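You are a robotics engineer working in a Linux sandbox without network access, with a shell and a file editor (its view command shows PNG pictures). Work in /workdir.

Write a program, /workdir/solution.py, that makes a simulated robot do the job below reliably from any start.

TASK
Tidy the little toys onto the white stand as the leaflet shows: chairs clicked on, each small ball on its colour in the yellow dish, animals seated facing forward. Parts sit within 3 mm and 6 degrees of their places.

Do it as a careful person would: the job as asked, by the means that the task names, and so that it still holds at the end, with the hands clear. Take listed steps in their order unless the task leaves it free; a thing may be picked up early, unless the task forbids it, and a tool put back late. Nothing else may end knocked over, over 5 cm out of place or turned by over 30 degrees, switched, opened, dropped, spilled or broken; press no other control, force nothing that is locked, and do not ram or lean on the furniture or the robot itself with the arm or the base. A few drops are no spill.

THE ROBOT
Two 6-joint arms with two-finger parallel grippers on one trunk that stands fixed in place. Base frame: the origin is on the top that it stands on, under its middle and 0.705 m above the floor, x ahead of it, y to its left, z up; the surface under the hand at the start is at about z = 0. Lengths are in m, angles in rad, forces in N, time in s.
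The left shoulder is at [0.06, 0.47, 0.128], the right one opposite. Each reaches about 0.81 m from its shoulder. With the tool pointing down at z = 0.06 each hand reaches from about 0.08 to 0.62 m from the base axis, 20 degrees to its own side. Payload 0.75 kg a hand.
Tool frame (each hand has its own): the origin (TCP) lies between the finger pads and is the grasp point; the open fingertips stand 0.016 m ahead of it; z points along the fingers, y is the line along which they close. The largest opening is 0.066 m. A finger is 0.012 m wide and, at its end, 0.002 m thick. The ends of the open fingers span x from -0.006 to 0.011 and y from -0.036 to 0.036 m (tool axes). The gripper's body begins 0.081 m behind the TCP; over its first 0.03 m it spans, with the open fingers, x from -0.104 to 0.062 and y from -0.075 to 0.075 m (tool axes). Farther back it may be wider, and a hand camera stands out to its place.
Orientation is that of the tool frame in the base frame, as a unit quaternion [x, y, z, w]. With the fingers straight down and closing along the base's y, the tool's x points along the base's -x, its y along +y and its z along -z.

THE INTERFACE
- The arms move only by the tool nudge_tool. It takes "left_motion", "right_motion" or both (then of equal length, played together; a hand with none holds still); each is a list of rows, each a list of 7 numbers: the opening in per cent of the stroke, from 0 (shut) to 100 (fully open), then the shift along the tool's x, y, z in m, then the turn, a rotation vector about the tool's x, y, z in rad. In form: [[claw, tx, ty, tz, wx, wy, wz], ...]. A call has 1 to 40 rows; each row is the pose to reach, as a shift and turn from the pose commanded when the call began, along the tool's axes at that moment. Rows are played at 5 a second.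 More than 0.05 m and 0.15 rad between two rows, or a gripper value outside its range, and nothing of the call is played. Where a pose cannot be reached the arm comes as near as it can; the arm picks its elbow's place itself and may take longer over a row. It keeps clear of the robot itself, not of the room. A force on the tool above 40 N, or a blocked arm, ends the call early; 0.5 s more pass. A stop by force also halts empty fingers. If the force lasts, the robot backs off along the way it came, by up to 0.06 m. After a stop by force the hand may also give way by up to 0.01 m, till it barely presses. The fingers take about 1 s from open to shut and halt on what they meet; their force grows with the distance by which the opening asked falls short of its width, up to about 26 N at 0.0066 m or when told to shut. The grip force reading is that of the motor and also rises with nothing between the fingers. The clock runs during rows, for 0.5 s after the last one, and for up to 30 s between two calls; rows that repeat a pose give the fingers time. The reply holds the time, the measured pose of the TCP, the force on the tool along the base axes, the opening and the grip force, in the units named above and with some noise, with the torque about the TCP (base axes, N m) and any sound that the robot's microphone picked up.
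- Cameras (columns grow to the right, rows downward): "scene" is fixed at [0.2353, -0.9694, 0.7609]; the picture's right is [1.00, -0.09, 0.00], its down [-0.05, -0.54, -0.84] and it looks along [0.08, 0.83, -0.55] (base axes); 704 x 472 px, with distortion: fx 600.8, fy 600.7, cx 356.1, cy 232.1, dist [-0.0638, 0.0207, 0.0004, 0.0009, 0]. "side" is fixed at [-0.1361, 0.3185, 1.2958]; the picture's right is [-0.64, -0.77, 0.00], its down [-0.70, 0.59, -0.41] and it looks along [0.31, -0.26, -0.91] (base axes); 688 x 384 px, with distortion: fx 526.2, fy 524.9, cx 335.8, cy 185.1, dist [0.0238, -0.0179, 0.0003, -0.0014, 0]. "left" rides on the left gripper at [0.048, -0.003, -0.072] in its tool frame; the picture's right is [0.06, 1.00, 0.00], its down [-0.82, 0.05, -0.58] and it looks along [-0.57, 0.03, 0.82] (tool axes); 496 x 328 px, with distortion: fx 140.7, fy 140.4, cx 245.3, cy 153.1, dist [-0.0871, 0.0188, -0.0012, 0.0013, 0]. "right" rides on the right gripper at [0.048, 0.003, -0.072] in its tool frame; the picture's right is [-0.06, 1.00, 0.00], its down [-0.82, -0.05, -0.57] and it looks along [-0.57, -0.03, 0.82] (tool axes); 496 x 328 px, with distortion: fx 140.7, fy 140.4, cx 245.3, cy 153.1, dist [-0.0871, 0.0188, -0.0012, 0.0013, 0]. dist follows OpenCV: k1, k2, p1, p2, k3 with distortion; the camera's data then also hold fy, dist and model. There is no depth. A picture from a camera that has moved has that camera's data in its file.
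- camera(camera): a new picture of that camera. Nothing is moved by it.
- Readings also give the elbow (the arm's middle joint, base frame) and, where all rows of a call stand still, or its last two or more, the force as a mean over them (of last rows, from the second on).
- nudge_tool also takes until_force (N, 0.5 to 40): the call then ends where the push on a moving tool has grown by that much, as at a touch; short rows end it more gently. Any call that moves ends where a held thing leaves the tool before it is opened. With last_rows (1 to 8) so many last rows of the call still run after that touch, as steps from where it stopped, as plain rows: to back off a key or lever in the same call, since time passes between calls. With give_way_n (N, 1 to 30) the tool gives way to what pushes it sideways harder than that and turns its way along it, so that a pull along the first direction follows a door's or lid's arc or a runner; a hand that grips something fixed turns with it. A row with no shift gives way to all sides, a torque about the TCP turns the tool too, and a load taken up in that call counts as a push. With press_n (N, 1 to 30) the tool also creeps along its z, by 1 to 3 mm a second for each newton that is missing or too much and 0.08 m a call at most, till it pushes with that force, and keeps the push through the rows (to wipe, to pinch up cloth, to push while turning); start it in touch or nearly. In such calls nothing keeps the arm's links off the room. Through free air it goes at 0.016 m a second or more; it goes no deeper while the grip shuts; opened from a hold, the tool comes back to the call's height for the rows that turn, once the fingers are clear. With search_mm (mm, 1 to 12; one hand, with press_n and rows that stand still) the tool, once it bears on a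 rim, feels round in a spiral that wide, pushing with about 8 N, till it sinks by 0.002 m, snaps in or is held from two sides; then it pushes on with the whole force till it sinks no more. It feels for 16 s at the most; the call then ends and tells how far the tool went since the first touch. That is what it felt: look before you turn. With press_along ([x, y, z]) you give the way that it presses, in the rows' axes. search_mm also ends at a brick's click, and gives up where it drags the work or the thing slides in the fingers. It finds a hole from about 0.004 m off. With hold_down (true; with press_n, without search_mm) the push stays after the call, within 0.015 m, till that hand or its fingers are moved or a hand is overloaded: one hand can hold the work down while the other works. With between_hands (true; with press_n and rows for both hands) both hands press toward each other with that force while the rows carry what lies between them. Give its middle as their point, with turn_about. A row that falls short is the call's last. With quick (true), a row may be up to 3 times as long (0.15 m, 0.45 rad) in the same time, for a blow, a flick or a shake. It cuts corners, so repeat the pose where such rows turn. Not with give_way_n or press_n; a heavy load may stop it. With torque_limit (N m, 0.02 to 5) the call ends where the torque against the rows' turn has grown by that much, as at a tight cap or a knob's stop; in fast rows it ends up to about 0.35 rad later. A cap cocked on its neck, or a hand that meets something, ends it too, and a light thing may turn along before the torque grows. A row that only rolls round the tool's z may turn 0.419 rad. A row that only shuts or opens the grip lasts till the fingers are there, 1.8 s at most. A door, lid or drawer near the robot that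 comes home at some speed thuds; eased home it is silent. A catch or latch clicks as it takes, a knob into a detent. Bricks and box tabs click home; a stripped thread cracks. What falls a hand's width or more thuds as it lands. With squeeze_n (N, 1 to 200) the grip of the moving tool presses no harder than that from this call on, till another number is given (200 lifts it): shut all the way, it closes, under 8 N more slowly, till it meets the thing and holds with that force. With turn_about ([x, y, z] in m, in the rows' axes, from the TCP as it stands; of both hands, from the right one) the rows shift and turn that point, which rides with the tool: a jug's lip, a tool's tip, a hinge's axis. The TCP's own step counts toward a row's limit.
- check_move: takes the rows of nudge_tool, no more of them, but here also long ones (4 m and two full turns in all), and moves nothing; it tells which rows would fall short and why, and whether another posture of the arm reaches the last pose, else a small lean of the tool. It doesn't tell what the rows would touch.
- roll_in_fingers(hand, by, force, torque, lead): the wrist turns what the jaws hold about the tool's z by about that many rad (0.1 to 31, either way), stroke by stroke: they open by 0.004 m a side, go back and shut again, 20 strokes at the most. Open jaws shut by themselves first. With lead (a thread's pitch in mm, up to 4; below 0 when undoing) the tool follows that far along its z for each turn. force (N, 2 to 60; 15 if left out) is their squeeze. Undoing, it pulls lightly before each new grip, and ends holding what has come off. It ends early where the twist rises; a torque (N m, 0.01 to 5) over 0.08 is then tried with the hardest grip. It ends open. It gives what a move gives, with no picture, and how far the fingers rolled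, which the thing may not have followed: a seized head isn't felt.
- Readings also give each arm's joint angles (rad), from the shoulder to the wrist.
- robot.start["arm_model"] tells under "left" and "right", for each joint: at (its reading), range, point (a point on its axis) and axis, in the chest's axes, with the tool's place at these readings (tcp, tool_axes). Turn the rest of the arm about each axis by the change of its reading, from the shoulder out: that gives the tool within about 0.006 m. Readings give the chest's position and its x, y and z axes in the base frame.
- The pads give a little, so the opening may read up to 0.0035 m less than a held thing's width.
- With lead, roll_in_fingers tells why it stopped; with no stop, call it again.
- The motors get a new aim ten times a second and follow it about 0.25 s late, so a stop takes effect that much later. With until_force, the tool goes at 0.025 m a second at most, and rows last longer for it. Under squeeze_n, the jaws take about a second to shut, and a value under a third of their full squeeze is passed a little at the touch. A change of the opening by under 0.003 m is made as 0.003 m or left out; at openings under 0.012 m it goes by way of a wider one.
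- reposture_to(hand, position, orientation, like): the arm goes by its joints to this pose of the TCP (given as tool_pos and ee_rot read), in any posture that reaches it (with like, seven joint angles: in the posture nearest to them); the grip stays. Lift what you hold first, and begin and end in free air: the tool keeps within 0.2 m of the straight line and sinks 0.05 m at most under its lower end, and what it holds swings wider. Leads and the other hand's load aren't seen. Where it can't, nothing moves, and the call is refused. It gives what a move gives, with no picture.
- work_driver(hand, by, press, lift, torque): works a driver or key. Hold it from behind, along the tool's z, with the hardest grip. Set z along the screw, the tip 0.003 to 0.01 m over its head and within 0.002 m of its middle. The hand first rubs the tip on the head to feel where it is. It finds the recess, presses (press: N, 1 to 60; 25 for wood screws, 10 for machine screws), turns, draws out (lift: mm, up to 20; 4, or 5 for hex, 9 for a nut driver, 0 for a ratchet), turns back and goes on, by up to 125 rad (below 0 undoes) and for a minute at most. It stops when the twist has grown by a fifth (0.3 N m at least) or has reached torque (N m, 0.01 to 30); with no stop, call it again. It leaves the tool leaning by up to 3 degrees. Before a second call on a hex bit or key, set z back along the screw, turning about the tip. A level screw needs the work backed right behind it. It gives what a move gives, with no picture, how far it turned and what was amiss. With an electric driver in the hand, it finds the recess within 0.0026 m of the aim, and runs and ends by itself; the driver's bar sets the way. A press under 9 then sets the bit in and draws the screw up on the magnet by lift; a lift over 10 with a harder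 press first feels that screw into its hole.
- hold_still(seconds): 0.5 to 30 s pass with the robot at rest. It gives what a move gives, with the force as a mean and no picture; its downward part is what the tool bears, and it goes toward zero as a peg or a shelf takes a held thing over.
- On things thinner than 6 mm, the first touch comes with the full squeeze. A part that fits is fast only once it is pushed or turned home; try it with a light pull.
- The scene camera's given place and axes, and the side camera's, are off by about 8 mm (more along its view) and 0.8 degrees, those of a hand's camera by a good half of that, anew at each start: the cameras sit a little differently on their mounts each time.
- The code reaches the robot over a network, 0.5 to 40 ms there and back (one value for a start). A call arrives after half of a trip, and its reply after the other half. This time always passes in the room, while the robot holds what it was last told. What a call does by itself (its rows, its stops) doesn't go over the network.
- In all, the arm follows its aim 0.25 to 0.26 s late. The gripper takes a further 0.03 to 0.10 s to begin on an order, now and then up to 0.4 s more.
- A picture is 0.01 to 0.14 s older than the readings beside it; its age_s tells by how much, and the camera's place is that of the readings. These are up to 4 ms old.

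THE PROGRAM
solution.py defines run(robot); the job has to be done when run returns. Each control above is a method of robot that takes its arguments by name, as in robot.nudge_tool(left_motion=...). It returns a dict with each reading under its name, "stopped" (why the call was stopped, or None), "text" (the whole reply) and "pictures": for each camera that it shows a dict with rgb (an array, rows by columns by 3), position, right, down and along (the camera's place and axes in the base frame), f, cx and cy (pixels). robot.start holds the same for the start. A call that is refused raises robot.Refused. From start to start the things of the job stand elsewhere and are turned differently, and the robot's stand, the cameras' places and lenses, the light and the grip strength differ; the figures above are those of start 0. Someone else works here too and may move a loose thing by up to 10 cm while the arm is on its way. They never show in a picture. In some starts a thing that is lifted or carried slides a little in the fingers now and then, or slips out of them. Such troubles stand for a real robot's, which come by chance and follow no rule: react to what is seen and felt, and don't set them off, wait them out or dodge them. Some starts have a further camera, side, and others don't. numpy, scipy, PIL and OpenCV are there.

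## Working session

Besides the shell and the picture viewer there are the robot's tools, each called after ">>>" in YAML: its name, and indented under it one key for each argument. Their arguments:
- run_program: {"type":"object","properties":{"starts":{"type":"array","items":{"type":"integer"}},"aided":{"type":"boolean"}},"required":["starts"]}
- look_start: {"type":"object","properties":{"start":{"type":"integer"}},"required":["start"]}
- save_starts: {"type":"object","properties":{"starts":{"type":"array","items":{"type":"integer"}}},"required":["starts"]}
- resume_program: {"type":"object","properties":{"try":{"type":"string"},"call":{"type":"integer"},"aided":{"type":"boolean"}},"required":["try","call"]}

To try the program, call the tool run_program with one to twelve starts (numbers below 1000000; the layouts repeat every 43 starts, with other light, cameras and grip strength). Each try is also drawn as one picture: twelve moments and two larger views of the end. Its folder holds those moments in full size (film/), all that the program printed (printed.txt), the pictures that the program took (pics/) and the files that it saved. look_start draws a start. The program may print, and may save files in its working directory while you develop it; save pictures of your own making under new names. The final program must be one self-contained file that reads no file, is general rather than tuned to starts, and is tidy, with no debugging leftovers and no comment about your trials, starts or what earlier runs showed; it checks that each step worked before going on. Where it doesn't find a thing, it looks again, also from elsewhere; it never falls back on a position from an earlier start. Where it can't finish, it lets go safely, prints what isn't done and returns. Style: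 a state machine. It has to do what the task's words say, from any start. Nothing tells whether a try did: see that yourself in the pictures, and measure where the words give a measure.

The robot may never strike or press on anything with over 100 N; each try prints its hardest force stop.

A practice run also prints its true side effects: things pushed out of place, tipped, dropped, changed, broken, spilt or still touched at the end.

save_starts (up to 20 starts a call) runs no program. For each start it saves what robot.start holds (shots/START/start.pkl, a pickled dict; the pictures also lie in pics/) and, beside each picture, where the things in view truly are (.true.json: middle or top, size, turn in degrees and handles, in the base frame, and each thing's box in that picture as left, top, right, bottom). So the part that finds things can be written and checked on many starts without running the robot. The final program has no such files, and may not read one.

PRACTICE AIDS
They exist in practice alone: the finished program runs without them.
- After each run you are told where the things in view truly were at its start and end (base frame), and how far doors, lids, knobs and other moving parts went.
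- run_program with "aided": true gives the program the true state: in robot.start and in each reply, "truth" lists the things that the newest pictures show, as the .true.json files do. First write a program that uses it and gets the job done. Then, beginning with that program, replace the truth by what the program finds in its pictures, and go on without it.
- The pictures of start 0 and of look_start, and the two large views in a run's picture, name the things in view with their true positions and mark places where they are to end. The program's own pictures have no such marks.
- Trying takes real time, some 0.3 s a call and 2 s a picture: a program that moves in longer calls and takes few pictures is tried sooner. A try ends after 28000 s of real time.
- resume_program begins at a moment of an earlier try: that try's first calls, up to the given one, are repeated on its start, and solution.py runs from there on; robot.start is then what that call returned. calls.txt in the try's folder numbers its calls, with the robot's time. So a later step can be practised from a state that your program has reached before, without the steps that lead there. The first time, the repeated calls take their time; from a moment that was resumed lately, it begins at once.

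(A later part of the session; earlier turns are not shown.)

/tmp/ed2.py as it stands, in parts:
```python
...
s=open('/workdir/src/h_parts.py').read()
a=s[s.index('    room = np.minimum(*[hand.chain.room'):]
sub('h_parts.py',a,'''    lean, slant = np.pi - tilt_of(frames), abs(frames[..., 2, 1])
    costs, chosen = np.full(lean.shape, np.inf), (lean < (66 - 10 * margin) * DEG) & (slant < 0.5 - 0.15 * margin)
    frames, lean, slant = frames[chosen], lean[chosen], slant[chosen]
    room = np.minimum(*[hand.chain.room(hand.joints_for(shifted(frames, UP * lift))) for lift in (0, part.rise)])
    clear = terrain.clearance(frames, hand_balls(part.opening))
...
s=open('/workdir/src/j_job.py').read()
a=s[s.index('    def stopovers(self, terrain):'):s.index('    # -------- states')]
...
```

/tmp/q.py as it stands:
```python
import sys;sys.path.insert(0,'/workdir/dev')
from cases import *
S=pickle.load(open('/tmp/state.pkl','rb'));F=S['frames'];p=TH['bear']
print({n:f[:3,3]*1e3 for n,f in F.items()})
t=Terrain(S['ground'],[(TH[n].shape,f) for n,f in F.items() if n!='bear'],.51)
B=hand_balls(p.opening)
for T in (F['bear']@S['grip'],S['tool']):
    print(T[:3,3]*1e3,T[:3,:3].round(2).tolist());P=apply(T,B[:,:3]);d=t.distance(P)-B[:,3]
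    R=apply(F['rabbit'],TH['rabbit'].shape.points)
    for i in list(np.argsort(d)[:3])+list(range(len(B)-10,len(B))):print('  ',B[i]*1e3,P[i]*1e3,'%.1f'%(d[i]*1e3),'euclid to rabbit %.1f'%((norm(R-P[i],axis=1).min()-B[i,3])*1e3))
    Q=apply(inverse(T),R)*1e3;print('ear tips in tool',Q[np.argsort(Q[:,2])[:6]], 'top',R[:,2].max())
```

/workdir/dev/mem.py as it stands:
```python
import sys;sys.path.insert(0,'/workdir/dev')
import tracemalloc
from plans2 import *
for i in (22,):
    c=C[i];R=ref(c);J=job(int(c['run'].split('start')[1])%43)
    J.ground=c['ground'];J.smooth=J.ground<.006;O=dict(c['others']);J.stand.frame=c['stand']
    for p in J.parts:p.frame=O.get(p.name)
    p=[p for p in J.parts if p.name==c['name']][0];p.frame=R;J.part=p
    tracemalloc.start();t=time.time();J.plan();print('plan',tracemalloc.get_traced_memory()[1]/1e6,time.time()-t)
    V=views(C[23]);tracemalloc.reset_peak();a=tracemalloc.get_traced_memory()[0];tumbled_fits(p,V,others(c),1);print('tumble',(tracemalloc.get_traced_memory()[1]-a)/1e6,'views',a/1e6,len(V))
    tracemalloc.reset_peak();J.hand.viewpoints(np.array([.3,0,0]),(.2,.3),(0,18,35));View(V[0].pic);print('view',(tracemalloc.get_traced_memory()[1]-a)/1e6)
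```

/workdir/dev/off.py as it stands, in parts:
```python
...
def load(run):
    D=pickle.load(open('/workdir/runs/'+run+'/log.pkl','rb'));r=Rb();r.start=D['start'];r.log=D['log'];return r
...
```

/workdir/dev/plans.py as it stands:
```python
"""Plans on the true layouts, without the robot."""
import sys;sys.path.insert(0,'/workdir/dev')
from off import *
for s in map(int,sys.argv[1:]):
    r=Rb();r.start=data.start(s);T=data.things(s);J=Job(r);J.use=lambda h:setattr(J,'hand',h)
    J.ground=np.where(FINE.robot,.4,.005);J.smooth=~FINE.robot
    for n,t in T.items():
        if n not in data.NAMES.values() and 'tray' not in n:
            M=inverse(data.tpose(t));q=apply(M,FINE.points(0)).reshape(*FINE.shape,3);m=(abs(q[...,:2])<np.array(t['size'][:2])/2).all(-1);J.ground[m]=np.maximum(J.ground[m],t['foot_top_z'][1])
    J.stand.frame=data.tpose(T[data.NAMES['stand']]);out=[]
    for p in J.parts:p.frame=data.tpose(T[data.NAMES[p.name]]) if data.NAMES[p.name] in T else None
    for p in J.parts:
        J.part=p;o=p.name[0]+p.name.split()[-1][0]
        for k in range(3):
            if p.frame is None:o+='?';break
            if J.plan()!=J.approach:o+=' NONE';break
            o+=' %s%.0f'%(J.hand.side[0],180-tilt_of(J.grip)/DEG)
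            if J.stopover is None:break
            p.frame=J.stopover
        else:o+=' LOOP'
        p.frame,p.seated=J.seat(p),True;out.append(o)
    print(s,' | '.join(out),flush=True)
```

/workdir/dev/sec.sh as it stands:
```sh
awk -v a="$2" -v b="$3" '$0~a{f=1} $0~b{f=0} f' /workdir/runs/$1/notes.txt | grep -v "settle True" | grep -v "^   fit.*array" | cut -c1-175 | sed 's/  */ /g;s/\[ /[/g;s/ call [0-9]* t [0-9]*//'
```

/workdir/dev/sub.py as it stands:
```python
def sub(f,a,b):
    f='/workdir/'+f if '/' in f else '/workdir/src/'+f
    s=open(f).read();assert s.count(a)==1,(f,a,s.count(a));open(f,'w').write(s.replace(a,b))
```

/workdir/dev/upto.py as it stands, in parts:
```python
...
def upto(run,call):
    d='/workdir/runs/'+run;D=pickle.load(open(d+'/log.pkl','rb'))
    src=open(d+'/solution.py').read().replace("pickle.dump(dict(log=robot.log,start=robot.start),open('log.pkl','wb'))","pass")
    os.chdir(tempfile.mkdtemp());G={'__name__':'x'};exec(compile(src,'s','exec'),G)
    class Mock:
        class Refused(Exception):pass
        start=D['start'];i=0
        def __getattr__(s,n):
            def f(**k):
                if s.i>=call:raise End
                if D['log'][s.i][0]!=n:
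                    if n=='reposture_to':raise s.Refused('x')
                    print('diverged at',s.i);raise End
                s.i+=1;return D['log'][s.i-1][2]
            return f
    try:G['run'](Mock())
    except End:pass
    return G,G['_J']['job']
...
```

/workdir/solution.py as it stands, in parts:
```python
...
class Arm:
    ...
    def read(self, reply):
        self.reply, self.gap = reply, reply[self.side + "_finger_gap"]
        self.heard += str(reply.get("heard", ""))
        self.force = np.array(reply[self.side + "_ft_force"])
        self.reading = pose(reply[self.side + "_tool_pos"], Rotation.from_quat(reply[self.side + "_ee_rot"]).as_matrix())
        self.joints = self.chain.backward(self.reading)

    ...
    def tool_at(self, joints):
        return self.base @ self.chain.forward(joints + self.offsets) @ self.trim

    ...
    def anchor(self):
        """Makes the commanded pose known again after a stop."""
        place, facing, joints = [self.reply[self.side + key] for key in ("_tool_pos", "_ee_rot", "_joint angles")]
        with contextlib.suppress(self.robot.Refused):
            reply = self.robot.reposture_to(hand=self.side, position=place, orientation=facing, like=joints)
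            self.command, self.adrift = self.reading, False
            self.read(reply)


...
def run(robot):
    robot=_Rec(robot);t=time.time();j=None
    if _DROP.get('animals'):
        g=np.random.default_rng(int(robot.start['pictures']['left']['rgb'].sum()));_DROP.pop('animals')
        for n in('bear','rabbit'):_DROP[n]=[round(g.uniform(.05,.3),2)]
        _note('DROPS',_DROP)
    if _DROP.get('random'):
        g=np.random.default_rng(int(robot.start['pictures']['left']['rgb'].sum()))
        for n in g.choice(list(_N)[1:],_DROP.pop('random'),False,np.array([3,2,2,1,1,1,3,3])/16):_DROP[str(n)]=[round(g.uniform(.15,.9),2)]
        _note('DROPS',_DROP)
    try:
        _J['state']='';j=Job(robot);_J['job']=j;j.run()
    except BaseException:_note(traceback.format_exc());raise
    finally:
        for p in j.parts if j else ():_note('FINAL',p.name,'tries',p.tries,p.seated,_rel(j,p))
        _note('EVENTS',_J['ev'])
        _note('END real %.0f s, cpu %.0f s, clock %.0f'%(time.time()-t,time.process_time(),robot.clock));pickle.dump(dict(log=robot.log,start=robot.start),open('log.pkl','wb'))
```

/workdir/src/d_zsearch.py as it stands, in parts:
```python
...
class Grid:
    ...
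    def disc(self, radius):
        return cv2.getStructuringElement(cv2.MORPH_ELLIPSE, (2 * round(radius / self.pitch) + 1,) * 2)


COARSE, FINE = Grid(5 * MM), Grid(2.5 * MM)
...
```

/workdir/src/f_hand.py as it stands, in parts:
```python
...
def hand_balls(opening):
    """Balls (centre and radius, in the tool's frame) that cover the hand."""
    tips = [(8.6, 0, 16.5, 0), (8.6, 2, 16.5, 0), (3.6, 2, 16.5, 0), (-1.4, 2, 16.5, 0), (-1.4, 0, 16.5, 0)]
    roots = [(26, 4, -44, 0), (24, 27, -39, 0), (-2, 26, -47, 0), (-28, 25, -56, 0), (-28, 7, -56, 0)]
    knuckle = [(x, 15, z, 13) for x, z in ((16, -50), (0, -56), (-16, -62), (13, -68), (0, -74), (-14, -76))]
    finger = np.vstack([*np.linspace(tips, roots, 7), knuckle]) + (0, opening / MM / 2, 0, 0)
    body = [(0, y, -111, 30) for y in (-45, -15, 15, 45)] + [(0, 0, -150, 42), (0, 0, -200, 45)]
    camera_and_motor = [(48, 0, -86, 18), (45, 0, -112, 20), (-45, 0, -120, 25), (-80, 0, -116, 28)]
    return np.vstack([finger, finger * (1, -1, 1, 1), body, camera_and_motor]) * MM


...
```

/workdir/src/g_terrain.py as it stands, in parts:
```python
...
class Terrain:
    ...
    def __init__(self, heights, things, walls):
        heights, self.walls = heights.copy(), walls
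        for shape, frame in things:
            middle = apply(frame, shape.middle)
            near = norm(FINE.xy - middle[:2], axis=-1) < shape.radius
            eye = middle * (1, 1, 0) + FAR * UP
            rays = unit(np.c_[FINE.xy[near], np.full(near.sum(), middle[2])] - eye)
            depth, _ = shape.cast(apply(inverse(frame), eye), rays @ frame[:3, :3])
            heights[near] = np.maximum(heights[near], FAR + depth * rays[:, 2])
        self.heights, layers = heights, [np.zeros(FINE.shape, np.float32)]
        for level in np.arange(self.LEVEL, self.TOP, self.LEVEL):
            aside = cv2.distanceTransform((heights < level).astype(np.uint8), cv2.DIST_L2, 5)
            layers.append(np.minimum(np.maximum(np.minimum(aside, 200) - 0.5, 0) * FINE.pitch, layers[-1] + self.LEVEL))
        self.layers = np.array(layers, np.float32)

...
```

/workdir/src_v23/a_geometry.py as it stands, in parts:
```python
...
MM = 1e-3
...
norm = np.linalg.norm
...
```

View /workdir/v/p.png

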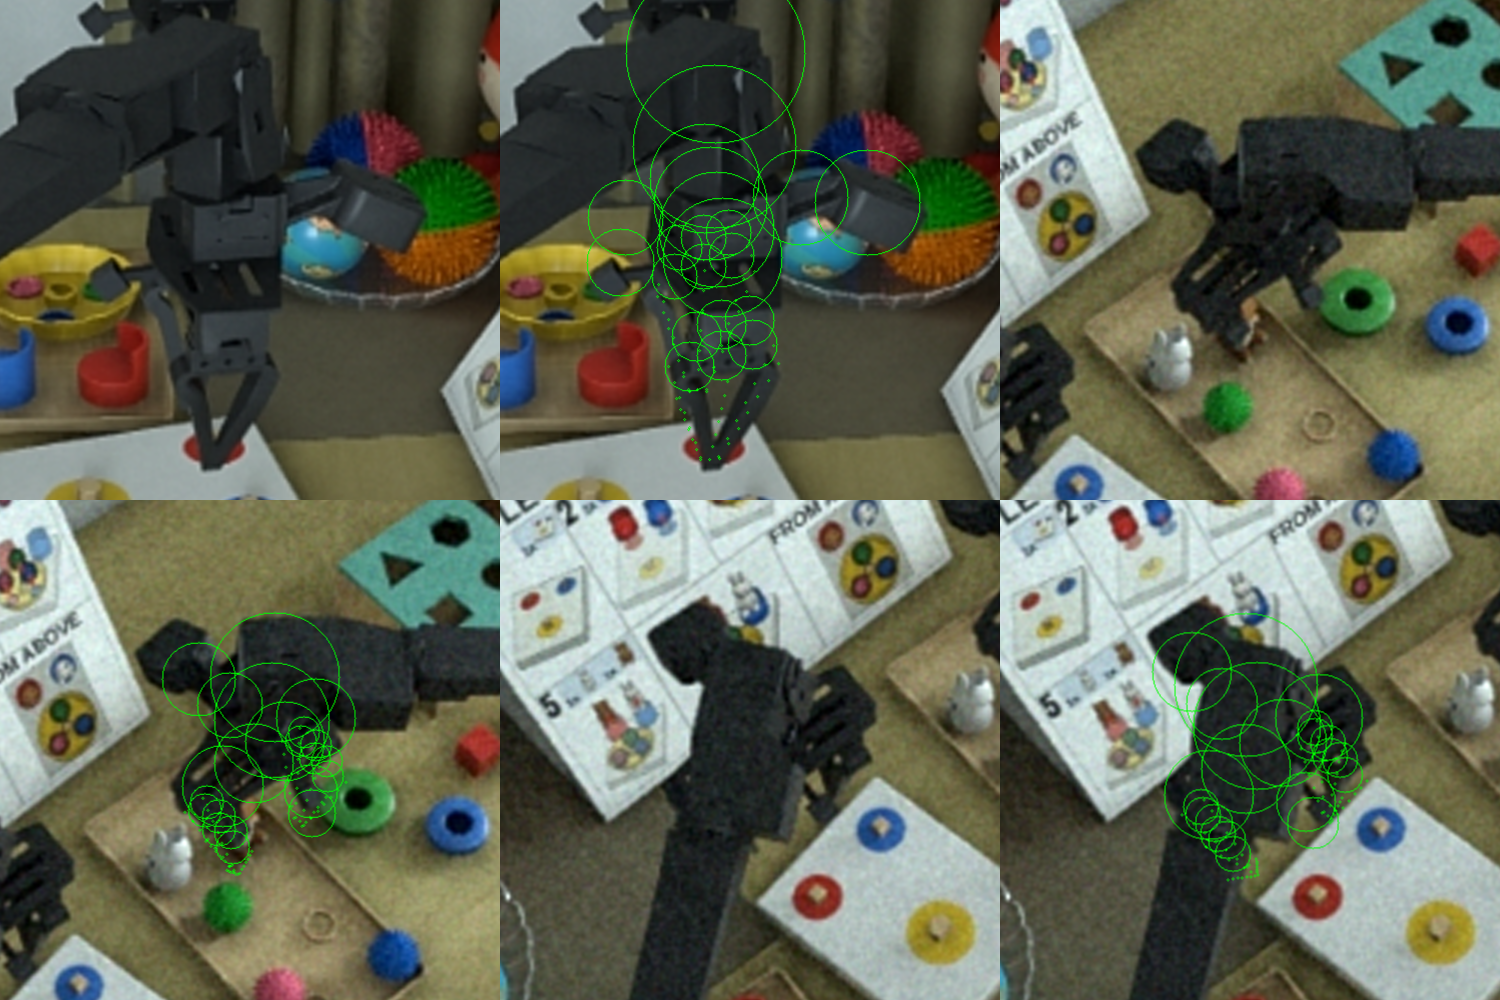

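```bash
cd /workdir && python - <<'EOF'
import sys;sys.path.insert(0,'/workdir/dev')
from sub import sub
sub('f_hand.py','''    camera_and_motor = [(48, 0, -86, 18), (45, 0, -112, 20), (-45, 0, -120, 25), (-80, 0, -116, 28)]
    return np.vstack([finger, finger * (1, -1, 1, 1), body, camera_and_motor]) * MM
''','''    underside = [(x, y, min(-90, x / 4 - 83), 10) for x in range(22, -100, -15)
                 for y in np.linspace(-1, 1, 10) * min(66, 84 + 0.7 * x)]
    camera_and_bracket = [(48, 0, -86, 18), (45, 0, -112, 20), (-45, 0, -120, 25), (-80, 0, -116, 28)]
    return np.vstack([finger, finger * (1, -1, 1, 1), body, underside, camera_and_bracket]) * MM
''')
sub('g_terrain.py','''            layers.append(np.minimum(np.maximum(np.minimum(aside, 200) - 0.5, 0) * FINE.pitch, layers[-1] + self.LEVEL))
''','''            aslant = cv2.erode(layers[-1], FINE.disc(5 * MM)) + float(np.hypot(self.LEVEL, 5 * MM))
            layers.append(np.min([(aside.clip(0.5, 200) - 0.5) * FINE.pitch, layers[-1] + self.LEVEL, aslant], 0))
''')
EOF
python -c "
import cv2;print(cv2.getStructuringElement(cv2.MORPH_ELLIPSE,(5,5)))"; python /tmp/q.py | head -8; python dev/mem.py;export OMP_NUM_THREADS=1; (python dev/plans.py $(seq 0 21) > /tmp/a.txt &) ; python dev/plans.py $(seq 22 42) > /tmp/b.txt; sleep 15; cat /tmp/a.txt /tmp/b.txt
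```

```text
[[0 0 1 0 0]
 [1 1 1 1 1]
 [1 1 1 1 1]
 [1 1 1 1 1]
 [0 0 1 0 0]]
{'stand': array([293.9,  80.5,   0.7]), 'blue chair': array([366. ,  48.8,  27.2]), 'red chair': array([353.2, 131.9,  28. ]), 'dish': array([256.3,  74.5,  28. ]), 'blue ball': array([243. ,  39.3,  56.6]), 'pink ball': array([233. , 103.4,  56.4]), 'green ball': array([292.8,  80.3,  56.5]), 'rabbit': array([361.5,  48.4,  50.1]), 'bear': array([469.2,   7. ,  10.3])}
[419.9  21.   43.9] [[0.91, -0.29, 0.3], [-0.31, -0.95, 0.03], [0.27, -0.12, -0.95]]
   [-38.  -31.9 -92.5  10. ] [367.1  60.4 125.7] -19.3 euclid to rabbit -6.1
   [-38.  -19.1 -92.5  10. ] [363.4  48.3 124.2] -5.8 euclid to rabbit -5.2
   [   0.  -15. -111.   30.] [391.2  31.9 151.7] -4.4 euclid to rabbit -5.3
   [ -98.    -1.7 -107.5   10. ] [299.3  50.1 120. ] 41.6 euclid to rabbit 37.8
   [ -98.     1.7 -107.5   10. ] [298.3  46.8 119.6] 42.9 euclid to rabbit 38.3
   [ -98.     5.1 -107.5   10. ] [297.3  43.6 119.1] 44.4 euclid to rabbit 39.1
plan 159.220698 1.9901187419891357
tumble 48.47696 views 167.734122 9
view 40.363489
0 bc l6 | rc l0 | dd l0 | bb r0 | pb r0 | gb r0 | rr r12 | bb r30
1 bc l0 | rc l0 | dd l0 | bb l0 | pb l30 | gb l30 | rr r30 | bb r18
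2 bc l0 | rc l0 | dd l0 | bb r0 | pb l0 | gb l30 | rr r12 | bb r30
3 bc l0 | rc l0 | dd l0 | bb r0 | pb l30 | gb l18 | rr l24 | bb l0
4 bc l0 | rc l0 | dd l0 | bb r0 | pb r0 | gb r0 | rr l6 | bb r30
5 bc l0 | rc l0 | dd l0 | bb l12 | pb l12 | gb r0 | rr r30 | bb r12
6 bc l6 | rc l12 | dd l0 | bb l42 | pb r0 | gb r0 | rr l12 | bb r12
7 bc l6 | rc l0 | dd l0 | bb r0 | pb l18 | gb r0 | rr r42 | bb r30
8 bc l0 | rc l0 | dd l0 | bb r0 | pb l30 | gb l36 | rr l0 | bb r12
9 bc l0 | rc l0 | dd l0 | bb r0 | pb r0 | gb r0 | rr l12 | bb r24
10 bc l6 | rc l0 | dd l0 | bb r0 | pb r0 | gb r0 | rr r24 | bb l30
11 bc l12 | rc l0 | dd l0 | bb r0 | pb r0 | gb l30 | rr l18 | bb r42
12 bc l6 | rc l0 | dd l0 | bb r0 | pb l0 | gb l24 | rr r24 | bb r42
13 bc l0 | rc l0 | dd l0 | bb r0 | pb r0 | gb r0 | rr l6 | bb r30
14 bc l0 | rc l0 | dd l0 | bb r0 | pb r0 | gb r0 | rr l24 | bb r30
15 bc l0 | rc l0 | dd l0 | bb l18 | pb l6 | gb l12 | rr l30 | bb l42
16 bc l0 | rc l0 | dd l0 | bb r0 | pb r0 | gb l30 | rr l30 | bb r12
17 bc l0 | rc l0 | dd l0 | bb r0 | pb r0 | gb r0 | rr l30 | bb l42
18 bc l12 | rc l0 | dd l0 | bb l0 | pb r0 | gb r0 | rr r24 | bb r0 l0
19 bc l0 | rc l0 | dd l0 | bb l0 | pb r0 | gb r0 | rr l30 | bb r24
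20 bc l6 | rc l0 | dd l0 | bb r0 | pb r0 | gb r0 | rr r24 | bb r0 l0
21 bc l0 | rc l0 | dd l0 | bb r0 | pb r0 | gb r0 | rr r24 | bb r12
22 bc l12 | rc l0 | dd l0 | bb r0 | pb r0 | gb r0 | rr l18 | bb l30
23 bc l0 | rc l0 | dd l0 | bb r0 | pb l0 | gb l30 | rr r24 | bb r12 l0
24 bc l0 | rc l0 | dd l0 | bb r0 | pb r0 | gb r0 | rr l12 | bb r30
25 bc l0 | rc l0 | dd l0 | bb r0 | pb l6 | gb r0 | rr r0 l0 | bb r24
26 bc l0 | rc l0 | dd l0 | bb r0 | pb r0 | gb r0 | rr l18 | bb r6 l0
27 bc l0 | rc l0 | dd l0 | bb l0 | pb r0 | gb r0 | rr l18 | bb r36
28 bc l0 | rc l0 | dd l0 | bb r0 | pb r0 | gb r0 | rr l0 | bb r24
29 bc l0 | rc l0 | dd l0 | bb l6 | pb l0 | gb l30 | rr r30 | bb r24
30 bc l6 | rc l0 | dd l0 | bb r0 | pb r0 | gb r0 | rr l12 l12 | bb r30
31 bc l0 | rc l6 | dd l0 | bb l30 | pb l0 | gb r0 | rr r0 | bb r6
32 bc l0 | rc l0 | dd l0 | bb r0 | pb r0 | gb r0 | rr r24 | bb r6
33 bc l0 | rc l0 | dd l0 | bb l0 | pb l0 | gb r0 | rr l18 | bb l30
34 bc l0 | rc l0 | dd l0 | bb r0 | pb l0 | gb r0 | rr r24 | bb r6
35 bc l0 | rc l0 | dd l0 | bb r0 | pb r0 | gb r0 | rr r18 | bb l24
36 bc l0 | rc l6 | dd l0 | bb l18 | pb r0 | gb r0 | rr l6 | bb r0
37 bc l6 | rc l0 | dd l0 | bb r0 | pb r0 | gb l30 | rr r24 | bb r42
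38 bc l0 | rc l0 | dd l0 | bb r0 | pb r0 | gb r0 | rr r30 | bb l18
39 bc l6 | rc l0 | dd l0 | bb r0 | pb l18 | gb r0 | rr l12 | bb r36
40 bc l6 | rc l0 | dd l0 | bb r0 | pb r18 | gb r0 | rr r18 | bb r36
41 bc l0 | rc l0 | dd l0 | bb r0 | pb r0 | gb r0 | rr r18 | bb r6
42 bc l12 | rc l6 | dd l0 | bb l0 | pb l24 | gb r0 | rr r18 | bb r36
```

```bash
cd /workdir && bash dev/sec.sh 025_start3 "PLAN rabbit" "PLAN bear" | cut -c1-130 | head -50; echo; bash dev/sec.sh 025_start3 "PLAN pink" "PLAN green" | cut -c1-150 | head -40; echo ====; bash dev/sec.sh 025_start42 "PLAN rabbit" "REVIEW" | grep -v "^ fit" | cut -c1-130; grep -n "FIND rabbit" runs/025_start3/notes.txt | head -2
```

```text
PLAN rabbit left
 grip lean 24 head -110 stopover None
APPROACH rabbit left
 fit rabbit sc 0.68 sup 0.81 n 67 [-1.3 0.9 1.6 0. 0. -1.1] 
 fit rabbit sc 0.65 sup 0.76 n 76 [-0.1 -0.1 0.9 0.1 0. 0.2] 
 fit rabbit sc 0.62 sup 0.73 n 94 [-0.4 0.3 -0.9 0.2 0.1 -0.2] 
 settle False 3 [-0.2 -0.8 -1.8 0.5 -0.3 0.1]
GRASP rabbit left
 gap 34.7
CARRY rabbit left
 fit rabbit sc 0.58 sup 0.73 n 94 [-0.1 0.1 0.1 0.3 -0. -0. ] 
 call 254 HEARD thud STOPPED None
 DROPPED
RECOVER rabbit left
CARRY rabbit left
LET_GO rabbit left
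FIND rabbit left
 stand True [-1.3 0.4 0.5 -0. -0. -0.2]
 found at [504.4 45.2 20.7] tilt 91 {'centre': [0.522, 0.088, 0.02], 'yaw': -21.0, 'tilt': 91}
PLAN rabbit left
 grip lean 24 head -110 stopover None
FIND rabbit left
 found at [504.2 44.9 20.6] tilt 92 {'centre': [0.522, 0.088, 0.02], 'yaw': -21.0, 'tilt': 91}
PLAN rabbit left
 grip lean 24 head -110 stopover None
FIND rabbit left
 found at [504.5 45.1 21.1] tilt 91 {'centre': [0.522, 0.088, 0.02], 'yaw': -21.0, 'tilt': 91}
PLAN rabbit left
 grip lean 24 head -110 stopover None
FIND rabbit left
 found at [504. 44.8 21. ] tilt 91 {'centre': [0.522, 0.088, 0.02], 'yaw': -21.0, 'tilt': 91}
PLAN rabbit left
 grip lean 24 head -110 stopover None
FIND rabbit left
 found at [503.8 44.9 21.8] tilt 92 {'centre': [0.522, 0.088, 0.02], 'yaw': -21.0, 'tilt': 91}

PLAN pink ball right
 grip lean 30 head 90 stopover None
APPROACH pink ball left
 fit pink ball sc 0.82 sup 0.92 n 32 [-0.1 1.8 0.9 -0. 0. 0. ] 
 MOVED 174 small pink spiky ball [0.241, -0.164, 0.029] [0.227, -0.157, 0.028] 165.0 40
 fit pink ball sc 0.79 sup 0.87 n 29 [-14.3 7.8 -0.1 -0. 0. 0. ] 
PLAN pink ball left
 grip lean 24 head 90 stopover None
APPROACH pink ball left
 fit pink ball sc 0.81 sup 0.92 n 35 [-0.3 0.4 -0. 0. 0. -0. ] 
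 fit pink ball sc 0.80 sup 0.91 n 33 [0.2 0.2 -0.2 -0. -0. -0. ] 
 fit pink ball sc 0.80 sup 0.91 n 32 [-0.5 0.1 0.3 -0. 0. 0. ] 
GRASP pink ball left
 gap 41.5
CARRY pink ball left
 fit pink ball sc 0.74 sup 0.84 n 23 [0.4 0.1 -2.5 0. -0. -0. ] 
LOWER pink ball left
 fit pink ball sc 0.62 sup 0.76 n 18 [0.6 0. -0.3 -0. 0. -0. ] EST [0.6 1.3 50.2 0.6 0.5 0. ] TRUE [-0. 2.9 51.2]
 fit pink ball sc 0.62 sup 0.78 n 19 [-0.5 0. 0.2 -0. -0. 0. ] EST [-0.2 0.9 7.9 0.3 -0.3 -0. ] TRUE [0. 0.9 9.2]
 fit pink ball sc 0.60 sup 0.77 n 20 [-0.2 -0.1 0.2 0. -0. 0. ] EST [-0. 0.3 4.7 0.1 -0.7 0.1] TRUE [0. -0.1 5.2]
RELEASE pink ball left
 fit pink ball sc 0.75 sup 0.83 n 30 EST [0.5 0.6 2.5 0. -0.6 0. ] TRUE [-1. -0.1 0.2]
 fit pink ball sc 0.70 sup 0.79 n 27 EST [0.2 0.2 0. -0. 0. 0. ] TRUE [-1. -0.1 0.2]
====
PLAN rabbit right
 grip lean 18 head -50 stopover None
APPROACH rabbit right
GRASP rabbit right
 gap 32.4
CARRY rabbit right
 DROPPED
RECOVER rabbit right
CARRY rabbit right
LET_GO rabbit right
FIND rabbit right
 found at [235.1 -231.7 42. ] tilt 112 {'centre': [0.249, -0.273, 0.024], 'yaw': -167.0, 'tilt': 111}
PLAN rabbit right
 grip lean 90 head 100 stopover [89.9 -21.5 21.1]
APPROACH rabbit right
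GRASP rabbit right
 gap 35.4
CARRY rabbit right
 to stopover [89.9 -21.5 21.1]
LOWER rabbit right
 push from [1.4 -1. 12.2 -0.5 -0.1 -0. ] to [0.7 0.9 2.7 0.3 -0.1 -0. ] f [0.3 0.9 4.8]
RELEASE rabbit right
PLAN rabbit right
 grip lean 48 head 100 stopover None
APPROACH rabbit left
PLAN rabbit left
 grip lean 42 head -60 stopover None
APPROACH rabbit left
FIND rabbit left
 found at [90.2 -17.7 21.4] tilt 93 {'centre': [0.134, 0.013, 0.02], 'yaw': -51.0, 'tilt': 92}
PLAN rabbit left
 grip lean 48 head -70 stopover None
APPROACH rabbit left
GRASP rabbit left
 gap 34.5
CARRY rabbit left
LOWER rabbit left
 stand True [-1.7 -0.7 -0.7 -0.1 -0.1 0.5]
 settle False 4 [-0.6 -0.4 -1.4 -0.2 0.2 0.3]
RELEASE rabbit left
PLAN bear left
 grip lean 36 head 160 stopover None
APPROACH bear right
 settle False 3 [-0.2 0.7 1.6 -0.2 0. 0.2]
GRASP bear right
 gap 34.5
CARRY bear right
 call 337 HEARD thud STOPPED None
 DROPPED
RECOVER bear right
CARRY bear right
LET_GO bear right
FIND bear right
 stand True [1.2 2. 0.3 0.1 0.2 -0.7]
 found at [442.7 -193.2 27.1] tilt 91 {'centre': [0.476, -0.217, 0.026], 'yaw': -133.0, 'tilt': 91}
PLAN bear right
 grip lean 90 head 100 stopover [66.2 -9.2 20.9]
APPROACH bear right
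GRASP bear right
 gap 35.1
CARRY bear right
 to stopover [66.2 -9.2 20.9]
LOWER bear right
 push from [2.2 0.6 13.3 0. -0.4 0. ] to [0.6 -0.5 2.4 0.1 -0.1 0. ] f [1. 3.8 -0.2]
RELEASE bear right
PLAN bear right
 grip lean 42 head -80 stopover None
APPROACH bear left
FIND bear left
 found at [67.3 -4.3 21.6] tilt 93 {'centre': [0.109, 0.006, 0.02], 'yaw': -73.0, 'tilt': 93}
PLAN bear left
 grip lean 48 head -70 stopover None
APPROACH bear left
GRASP bear left
 gap 34.5
CARRY bear left
LOWER bear left
RELEASE bear left
177:FIND rabbit left call 257 t 558
188:FIND rabbit left call 272 t 636
```

```bash
cd /workdir && python dev/show.py 025_start3 168 177 | cut -c1-200; python dev/show.py 025_start3 p 171 174 177 258 263 266; grep -h MOVED runs/02[035]*/notes.txt | grep -v "bear\|rabbit" | cut -c1-140 | head -40
```

```text
168 nudge right 7 claw 91 406.0 [0.4018, 0.147, 0.0644] gap 0.0605 0.0 F [-0.7, -3.5, -1.3]
169 nudge right 10 claw 91 408.6 [0.4026, 0.1467, 0.1112] gap 0.0605 0.0 F [-3.9, -8.6, -4.4]
170 camera right
171 nudge right 35 claw 91 416.7 [0.2272, -0.4056, 0.2512] gap 0.0605 0.0 F [-0.9, 1.5, 1.7]
172 nudge left 37 claw 91 424.8 [0.2264, -0.1659, 0.0672] gap 0.0598 0.1 F [2.5, -7.9, 0.9]
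173 camera left
174 nudge left 6 claw 91 426.7 [0.2389, -0.1569, 0.0569] gap 0.0601 0.9 F [4.5, -15.3, 2.1]
175 camera left
176 nudge left 10 claw 91 429.6 [0.2378, -0.1557, 0.1066] gap 0.0598 0.0 F [0.4, -1.8, -0.6]
177 nudge left 6 claw 91 431.7 [0.2275, -0.1506, 0.0854] gap 0.0598 0.1 F [-0.6, 1.3, -1.9]
   MOVED 44 little blue chair [0.237, 0.245, 0.028] [0.257, 0.267, 0.028] -114.0 0
   MOVED 110 white toy stand [0.357, 0.045, 0.022] [0.36, 0.044, 0.022] -67.0 0
   MOVED 110 little blue chair [0.435, 0.035, 0.05] [0.437, 0.031, 0.05] -66.0 0
   MOVED 97 white toy stand [0.359, 0.029, 0.022] [0.357, 0.031, 0.022] 92.0 0
   MOVED 97 little blue chair [0.291, 0.067, 0.05] [0.29, 0.072, 0.05] 91.0 0
   MOVED 49 little blue chair [0.236, 0.245, 0.028] [0.253, 0.27, 0.028] -108.0 0
   MOVED 93 white toy stand [0.366, 0.079, 0.022] [0.364, 0.076, 0.022] 90.0 0
   MOVED 93 little blue chair [0.3, 0.122, 0.05] [0.298, 0.119, 0.05] 89.0 0
   MOVED 113 white toy stand [0.303, 0.039, 0.023] [0.305, 0.037, 0.022] -80.0 0
   MOVED 113 little blue chair [0.376, 0.011, 0.052] [0.377, 0.007, 0.051] -80.0 0
   MOVED 68 white toy stand [0.345, 0.122, 0.022] [0.347, 0.12, 0.022] 89.0 0
   MOVED 174 small pink spiky ball [0.241, -0.164, 0.029] [0.227, -0.157, 0.028] 165.0 40
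   MOVED 342 tray of little toys [0.35, -0.122, 0.007] [0.349, -0.119, 0.007] -91.0 0
   MOVED 291 little yellow dish [0.253, 0.068, 0.039] [0.253, 0.069, 0.042] -81.0 3
   MOVED 291 small blue spiky ball [0.24, 0.034, 0.056] [0.239, 0.035, 0.06] 80.0 124
   MOVED 291 small green spiky ball [0.29, 0.074, 0.056] [0.289, 0.075, 0.059] 9.0 22
   MOVED 292 little yellow dish [0.253, 0.069, 0.042] [0.253, 0.068, 0.039] -81.0 0
   MOVED 292 small blue spiky ball [0.239, 0.035, 0.06] [0.24, 0.034, 0.056] 77.0 122
   MOVED 292 small green spiky ball [0.289, 0.075, 0.059] [0.29, 0.074, 0.056] 8.0 22
   MOVED 51 little blue chair [0.156, 0.203, 0.023] [0.145, 0.271, 0.023] -47.0 0
```

View /workdir/v/p.png

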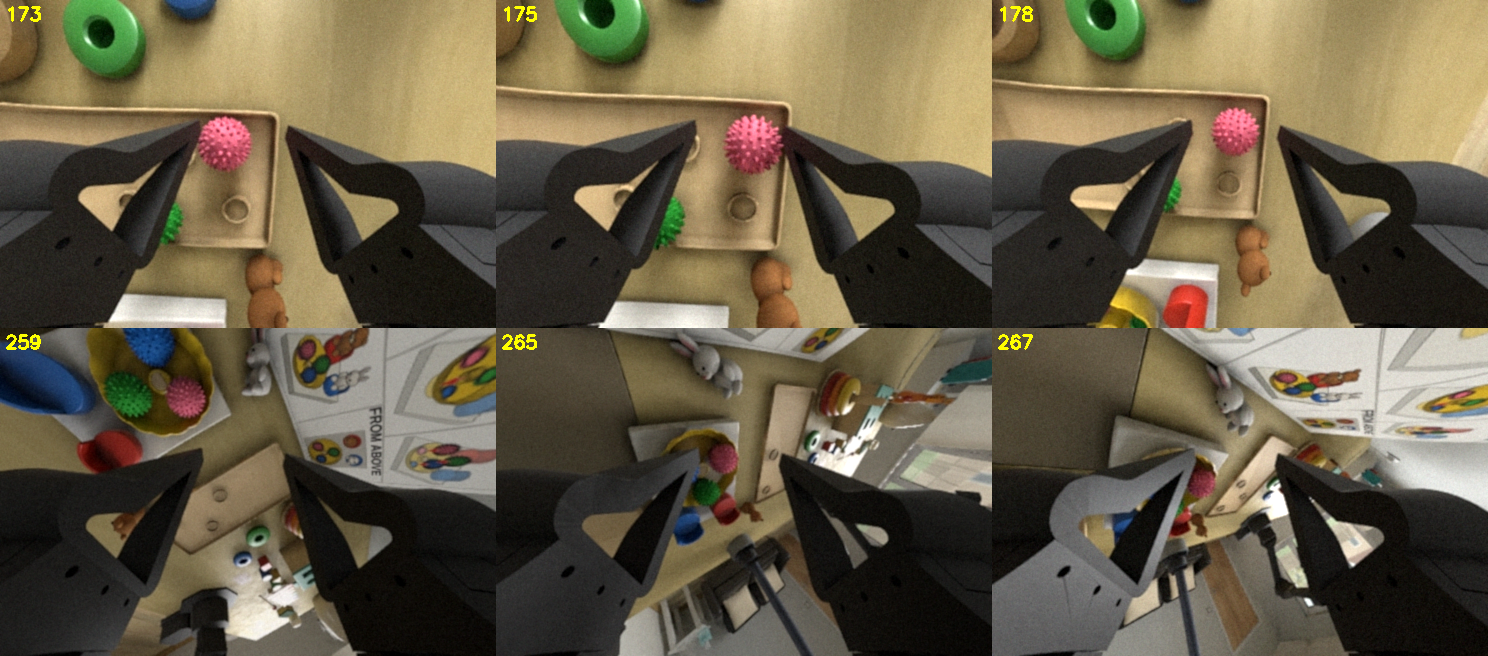

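```bash
cd /workdir && cat > dev/trav.py <<'EOF'
"""End errors of travels, from a replay."""
import sys,os,pickle,tempfile,numpy as np
run=sys.argv[1];d='/workdir/runs/'+run;D=pickle.load(open(d+'/log.pkl','rb'))
src=open(d+'/solution.py').read().replace("pickle.dump(dict(log=robot.log,start=robot.start),open('log.pkl','wb'))","pass")
os.chdir(tempfile.mkdtemp());G={'__name__':'x'};exec(compile(src,'s','exec'),G)
class End(BaseException):pass
class Mock:
    class Refused(Exception):pass
    start=D['start'];i=0
    def __getattr__(s,n):
        def f(**k):
            if s.i>=len(D['log']):raise End
            if D['log'][s.i][0]!=n:
                if n=='reposture_to':raise s.Refused('x')
                print('diverged at',s.i);raise End
            s.i+=1;return D['log'][s.i-1][2]
        return f
M=Mock();C=[];J=G['_J'];fo=G['Arm'].follow
def follow(s,path,*a):
    e=dict(run=run,state=J['state'],side=s.side,call=M.i+1,start=s.joints,path=np.array(path),bias=s.bias,part=J['job'].part and J['job'].part.name,load=s.load and s.load.name,gain=a[0] if a else .8)
    r=fo(s,path,*a);C.append(dict(e,got=s.joints,miss=G['offset'](s.tool,s.tool_at(path[-1])),tool=s.tool,force=s.force));return r
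G['Arm'].follow=follow
try:G['run'](M)
except End:pass
pickle.dump(C,open(d+'/follows.pkl','wb'));print(run,len(C),M.i,len(D['log']))
EOF
export OMP_NUM_THREADS=1; ls -d runs/025_start{3,35,5,9} | xargs -n1 basename | timeout 570 xargs -P2 -n1 python dev/trav.py
```

```text
All toys are in place.
025_start35 239 425 425
Not in place: rabbit
025_start3 213 394 394
All toys are in place.
025_start5 196 385 385
All toys are in place.
025_start9 202 376 376
```

```bash
cd /workdir && cat > dev/trav2.py <<'EOF'
import sys,glob,pickle,numpy as np
np.set_printoptions(precision=0,suppress=True,linewidth=200)
C=[c for f in sorted(glob.glob('/workdir/runs/%s*/follows.pkl'%sys.argv[1])) for c in pickle.load(open(f,'rb'))]
L=[c for c in C if len(c['path'])>12 and c['state'] in('approach','carry')]
e=np.array([c['miss'][:3] for c in L])*1e3
print(len(L),'xy',np.percentile(np.hypot(e[:,0],e[:,1]),[50,90,97,100]),'z',np.percentile(e[:,2],[0,3,10,50,90,100]))
for c in sorted(L,key=lambda c:-np.linalg.norm(c['miss'][:3]))[:14]:
    print(c['run'],c['call'],c['state'],c['side'],c['part'],'at',c['tool'][:3,3]*1e3,'miss',c['miss'][:3]*1e3,'dq',(c['got']-c['path'][-1])*1e3,'bias',c['bias']*1e3,'last',(c['path'][-1]-c['path'][-3])*1e3,'q',c['got']*100)
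EOF
python dev/trav2.py 025
```

```text
79 xy [ 2.  6. 11. 17.] z [-16. -15.  -9.  -4.   2.   6.]
025_start3 172 approach left pink ball at [ 226. -164.   68.] miss [-16.  -6. -16.] dq [-31.  37. -25.  25.   7. -21.] bias [-29.  25. -24.  17.  15. -27.] last [  -0.    8.   98.  -12. -104.   24.] q [-127.   87.   81.  -18.   99. -268.]
025_start9 208 approach left rabbit at [460.  78. 107.] miss [ -9.  -9. -16.] dq [-26.  31.  -7.   7.   5. -22.] bias [-30.  25. -25.  19.  21. -30.] last [  -0.  -32.  175.    3. -140.   30.] q [ -72.   81.   73.  -17.  157. -169.]
025_start9 335 approach left bear at [104. -47.  76.] miss [-12.   1. -15.] dq [-33.  27. -11.  35.   4. -22.] bias [-30.  26. -25.  24.  19. -30.] last [ -0.  26.  68.   5. -72.  61.] q [-127.   80.   99.  -64.  159.  196.]
025_start9 234 approach right rabbit at [440.   3.  76.] miss [ -7.   5. -15.] dq [14. 26. -4. -3.  1.  6.] bias [13. 12. -1. -8. -4. 13.] last [  1.  35.  58.  47. -80. -68.] q [  72.   63.  128.   71.   78. -102.]
025_start5 303 approach right bear at [459. -58. 107.] miss [ -3.   4. -14.] dq [ 12.  33. -13. -10.   8.  16.] bias [  9.  23. -10.  -8.   9.   9.] last [   0.  -11.  134.   -2. -122.   13.] q [  85.   74.   85.  -12.  140. -261.]
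025_start5 278 approach left rabbit at [123.   1. 111.] miss [ -6.  -1. -13.] dq [-19.  30.  -5.  17.   2. -19.] bias [-12.  17.  -3.   8.   2. -12.] last [  -1.   17.   91.   -0. -107.    0.] q [-143.   46.  131.    2.  146. -159.]
025_start35 274 approach left rabbit at [124. -64.  79.] miss [ -1.   0. -14.] dq [ -5.  31. -17.  21.   7. -14.] bias [-4. 16. -5.  4.  3. -4.] last [  0.  37.  52. -13. -59.  68.] q [-118.   71.  121.  -89.  135.  177.]
025_start3 355 approach left bear at [125.  44. 115.] miss [-9. -1. -8.] dq [-30.  17.   2.  21.  -2. -26.] bias [-19.  22. -20.   7.  14. -15.] last [  -0.   24.   81.   -0. -105.    0.] q [-143.   30.  155.    2.  130.  -47.]
025_start35 133 approach right blue ball at [ 432. -163.   77.] miss [-6.  2. -8.] dq [14. 14.  4. -5.  9. 13.] bias [15.  4.  4. -9.  4. 14.] last [ -0.  27.  72.  -0. -99.   0.] q [ 70.  51. 135.  -7. 135. 219.]
025_start5 267 carry right rabbit at [143.  -5. 114.] miss [ 3. -2. -9.] dq [  3.  11.  -1. -34.  -6.  19.] bias [  0.   6.  -6. -20.   2.  16.] last [  17.   15.  -19.   10.   22. -103.] q [ 111.   61.  128.   77.  161. -194.]
025_start3 137 approach right blue ball at [ 462. -123.   78.] miss [-4.  7. -6.] dq [ 16.  21. -18.  -4.  11.  14.] bias [ 18.   3.   5. -11.   1.  15.] last [   0.   14.   89.    0. -103.    0.] q [ 71.  70. 102.  -1. 146. -34.]
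025_start5 349 approach left bear at [127.  12.  83.] miss [-5. -0. -8.] dq [-14.  22. -12.  18.   8. -12.] bias [-11.  16.  -8.   7.   8.  -7.] last [ -1.  49.  48. -28. -67.  75.] q [-112.   41.  166.  -80.  122.  193.]
025_start35 169 carry right pink ball at [236.  98. 105.] miss [-1.  1. -8.] dq [ 4. 17. -7. -7.  2.  7.] bias [ 0.  5. -6.  1.  2.  6.] last [  1.   8.  38.   7. -45.  -2.] q [116.  80.  80.  31. 142. 211.]
025_start35 363 approach right bear at [416.  25. 102.] miss [-4.  5. -4.] dq [ 14.  23. -30. -10.  19.  11.] bias [16.  6.  2. -6.  1. 13.] last [  -0.  -17.  147.    0. -130.   -2.] q [  95.   82.   75.   -5.  137. -171.]
```

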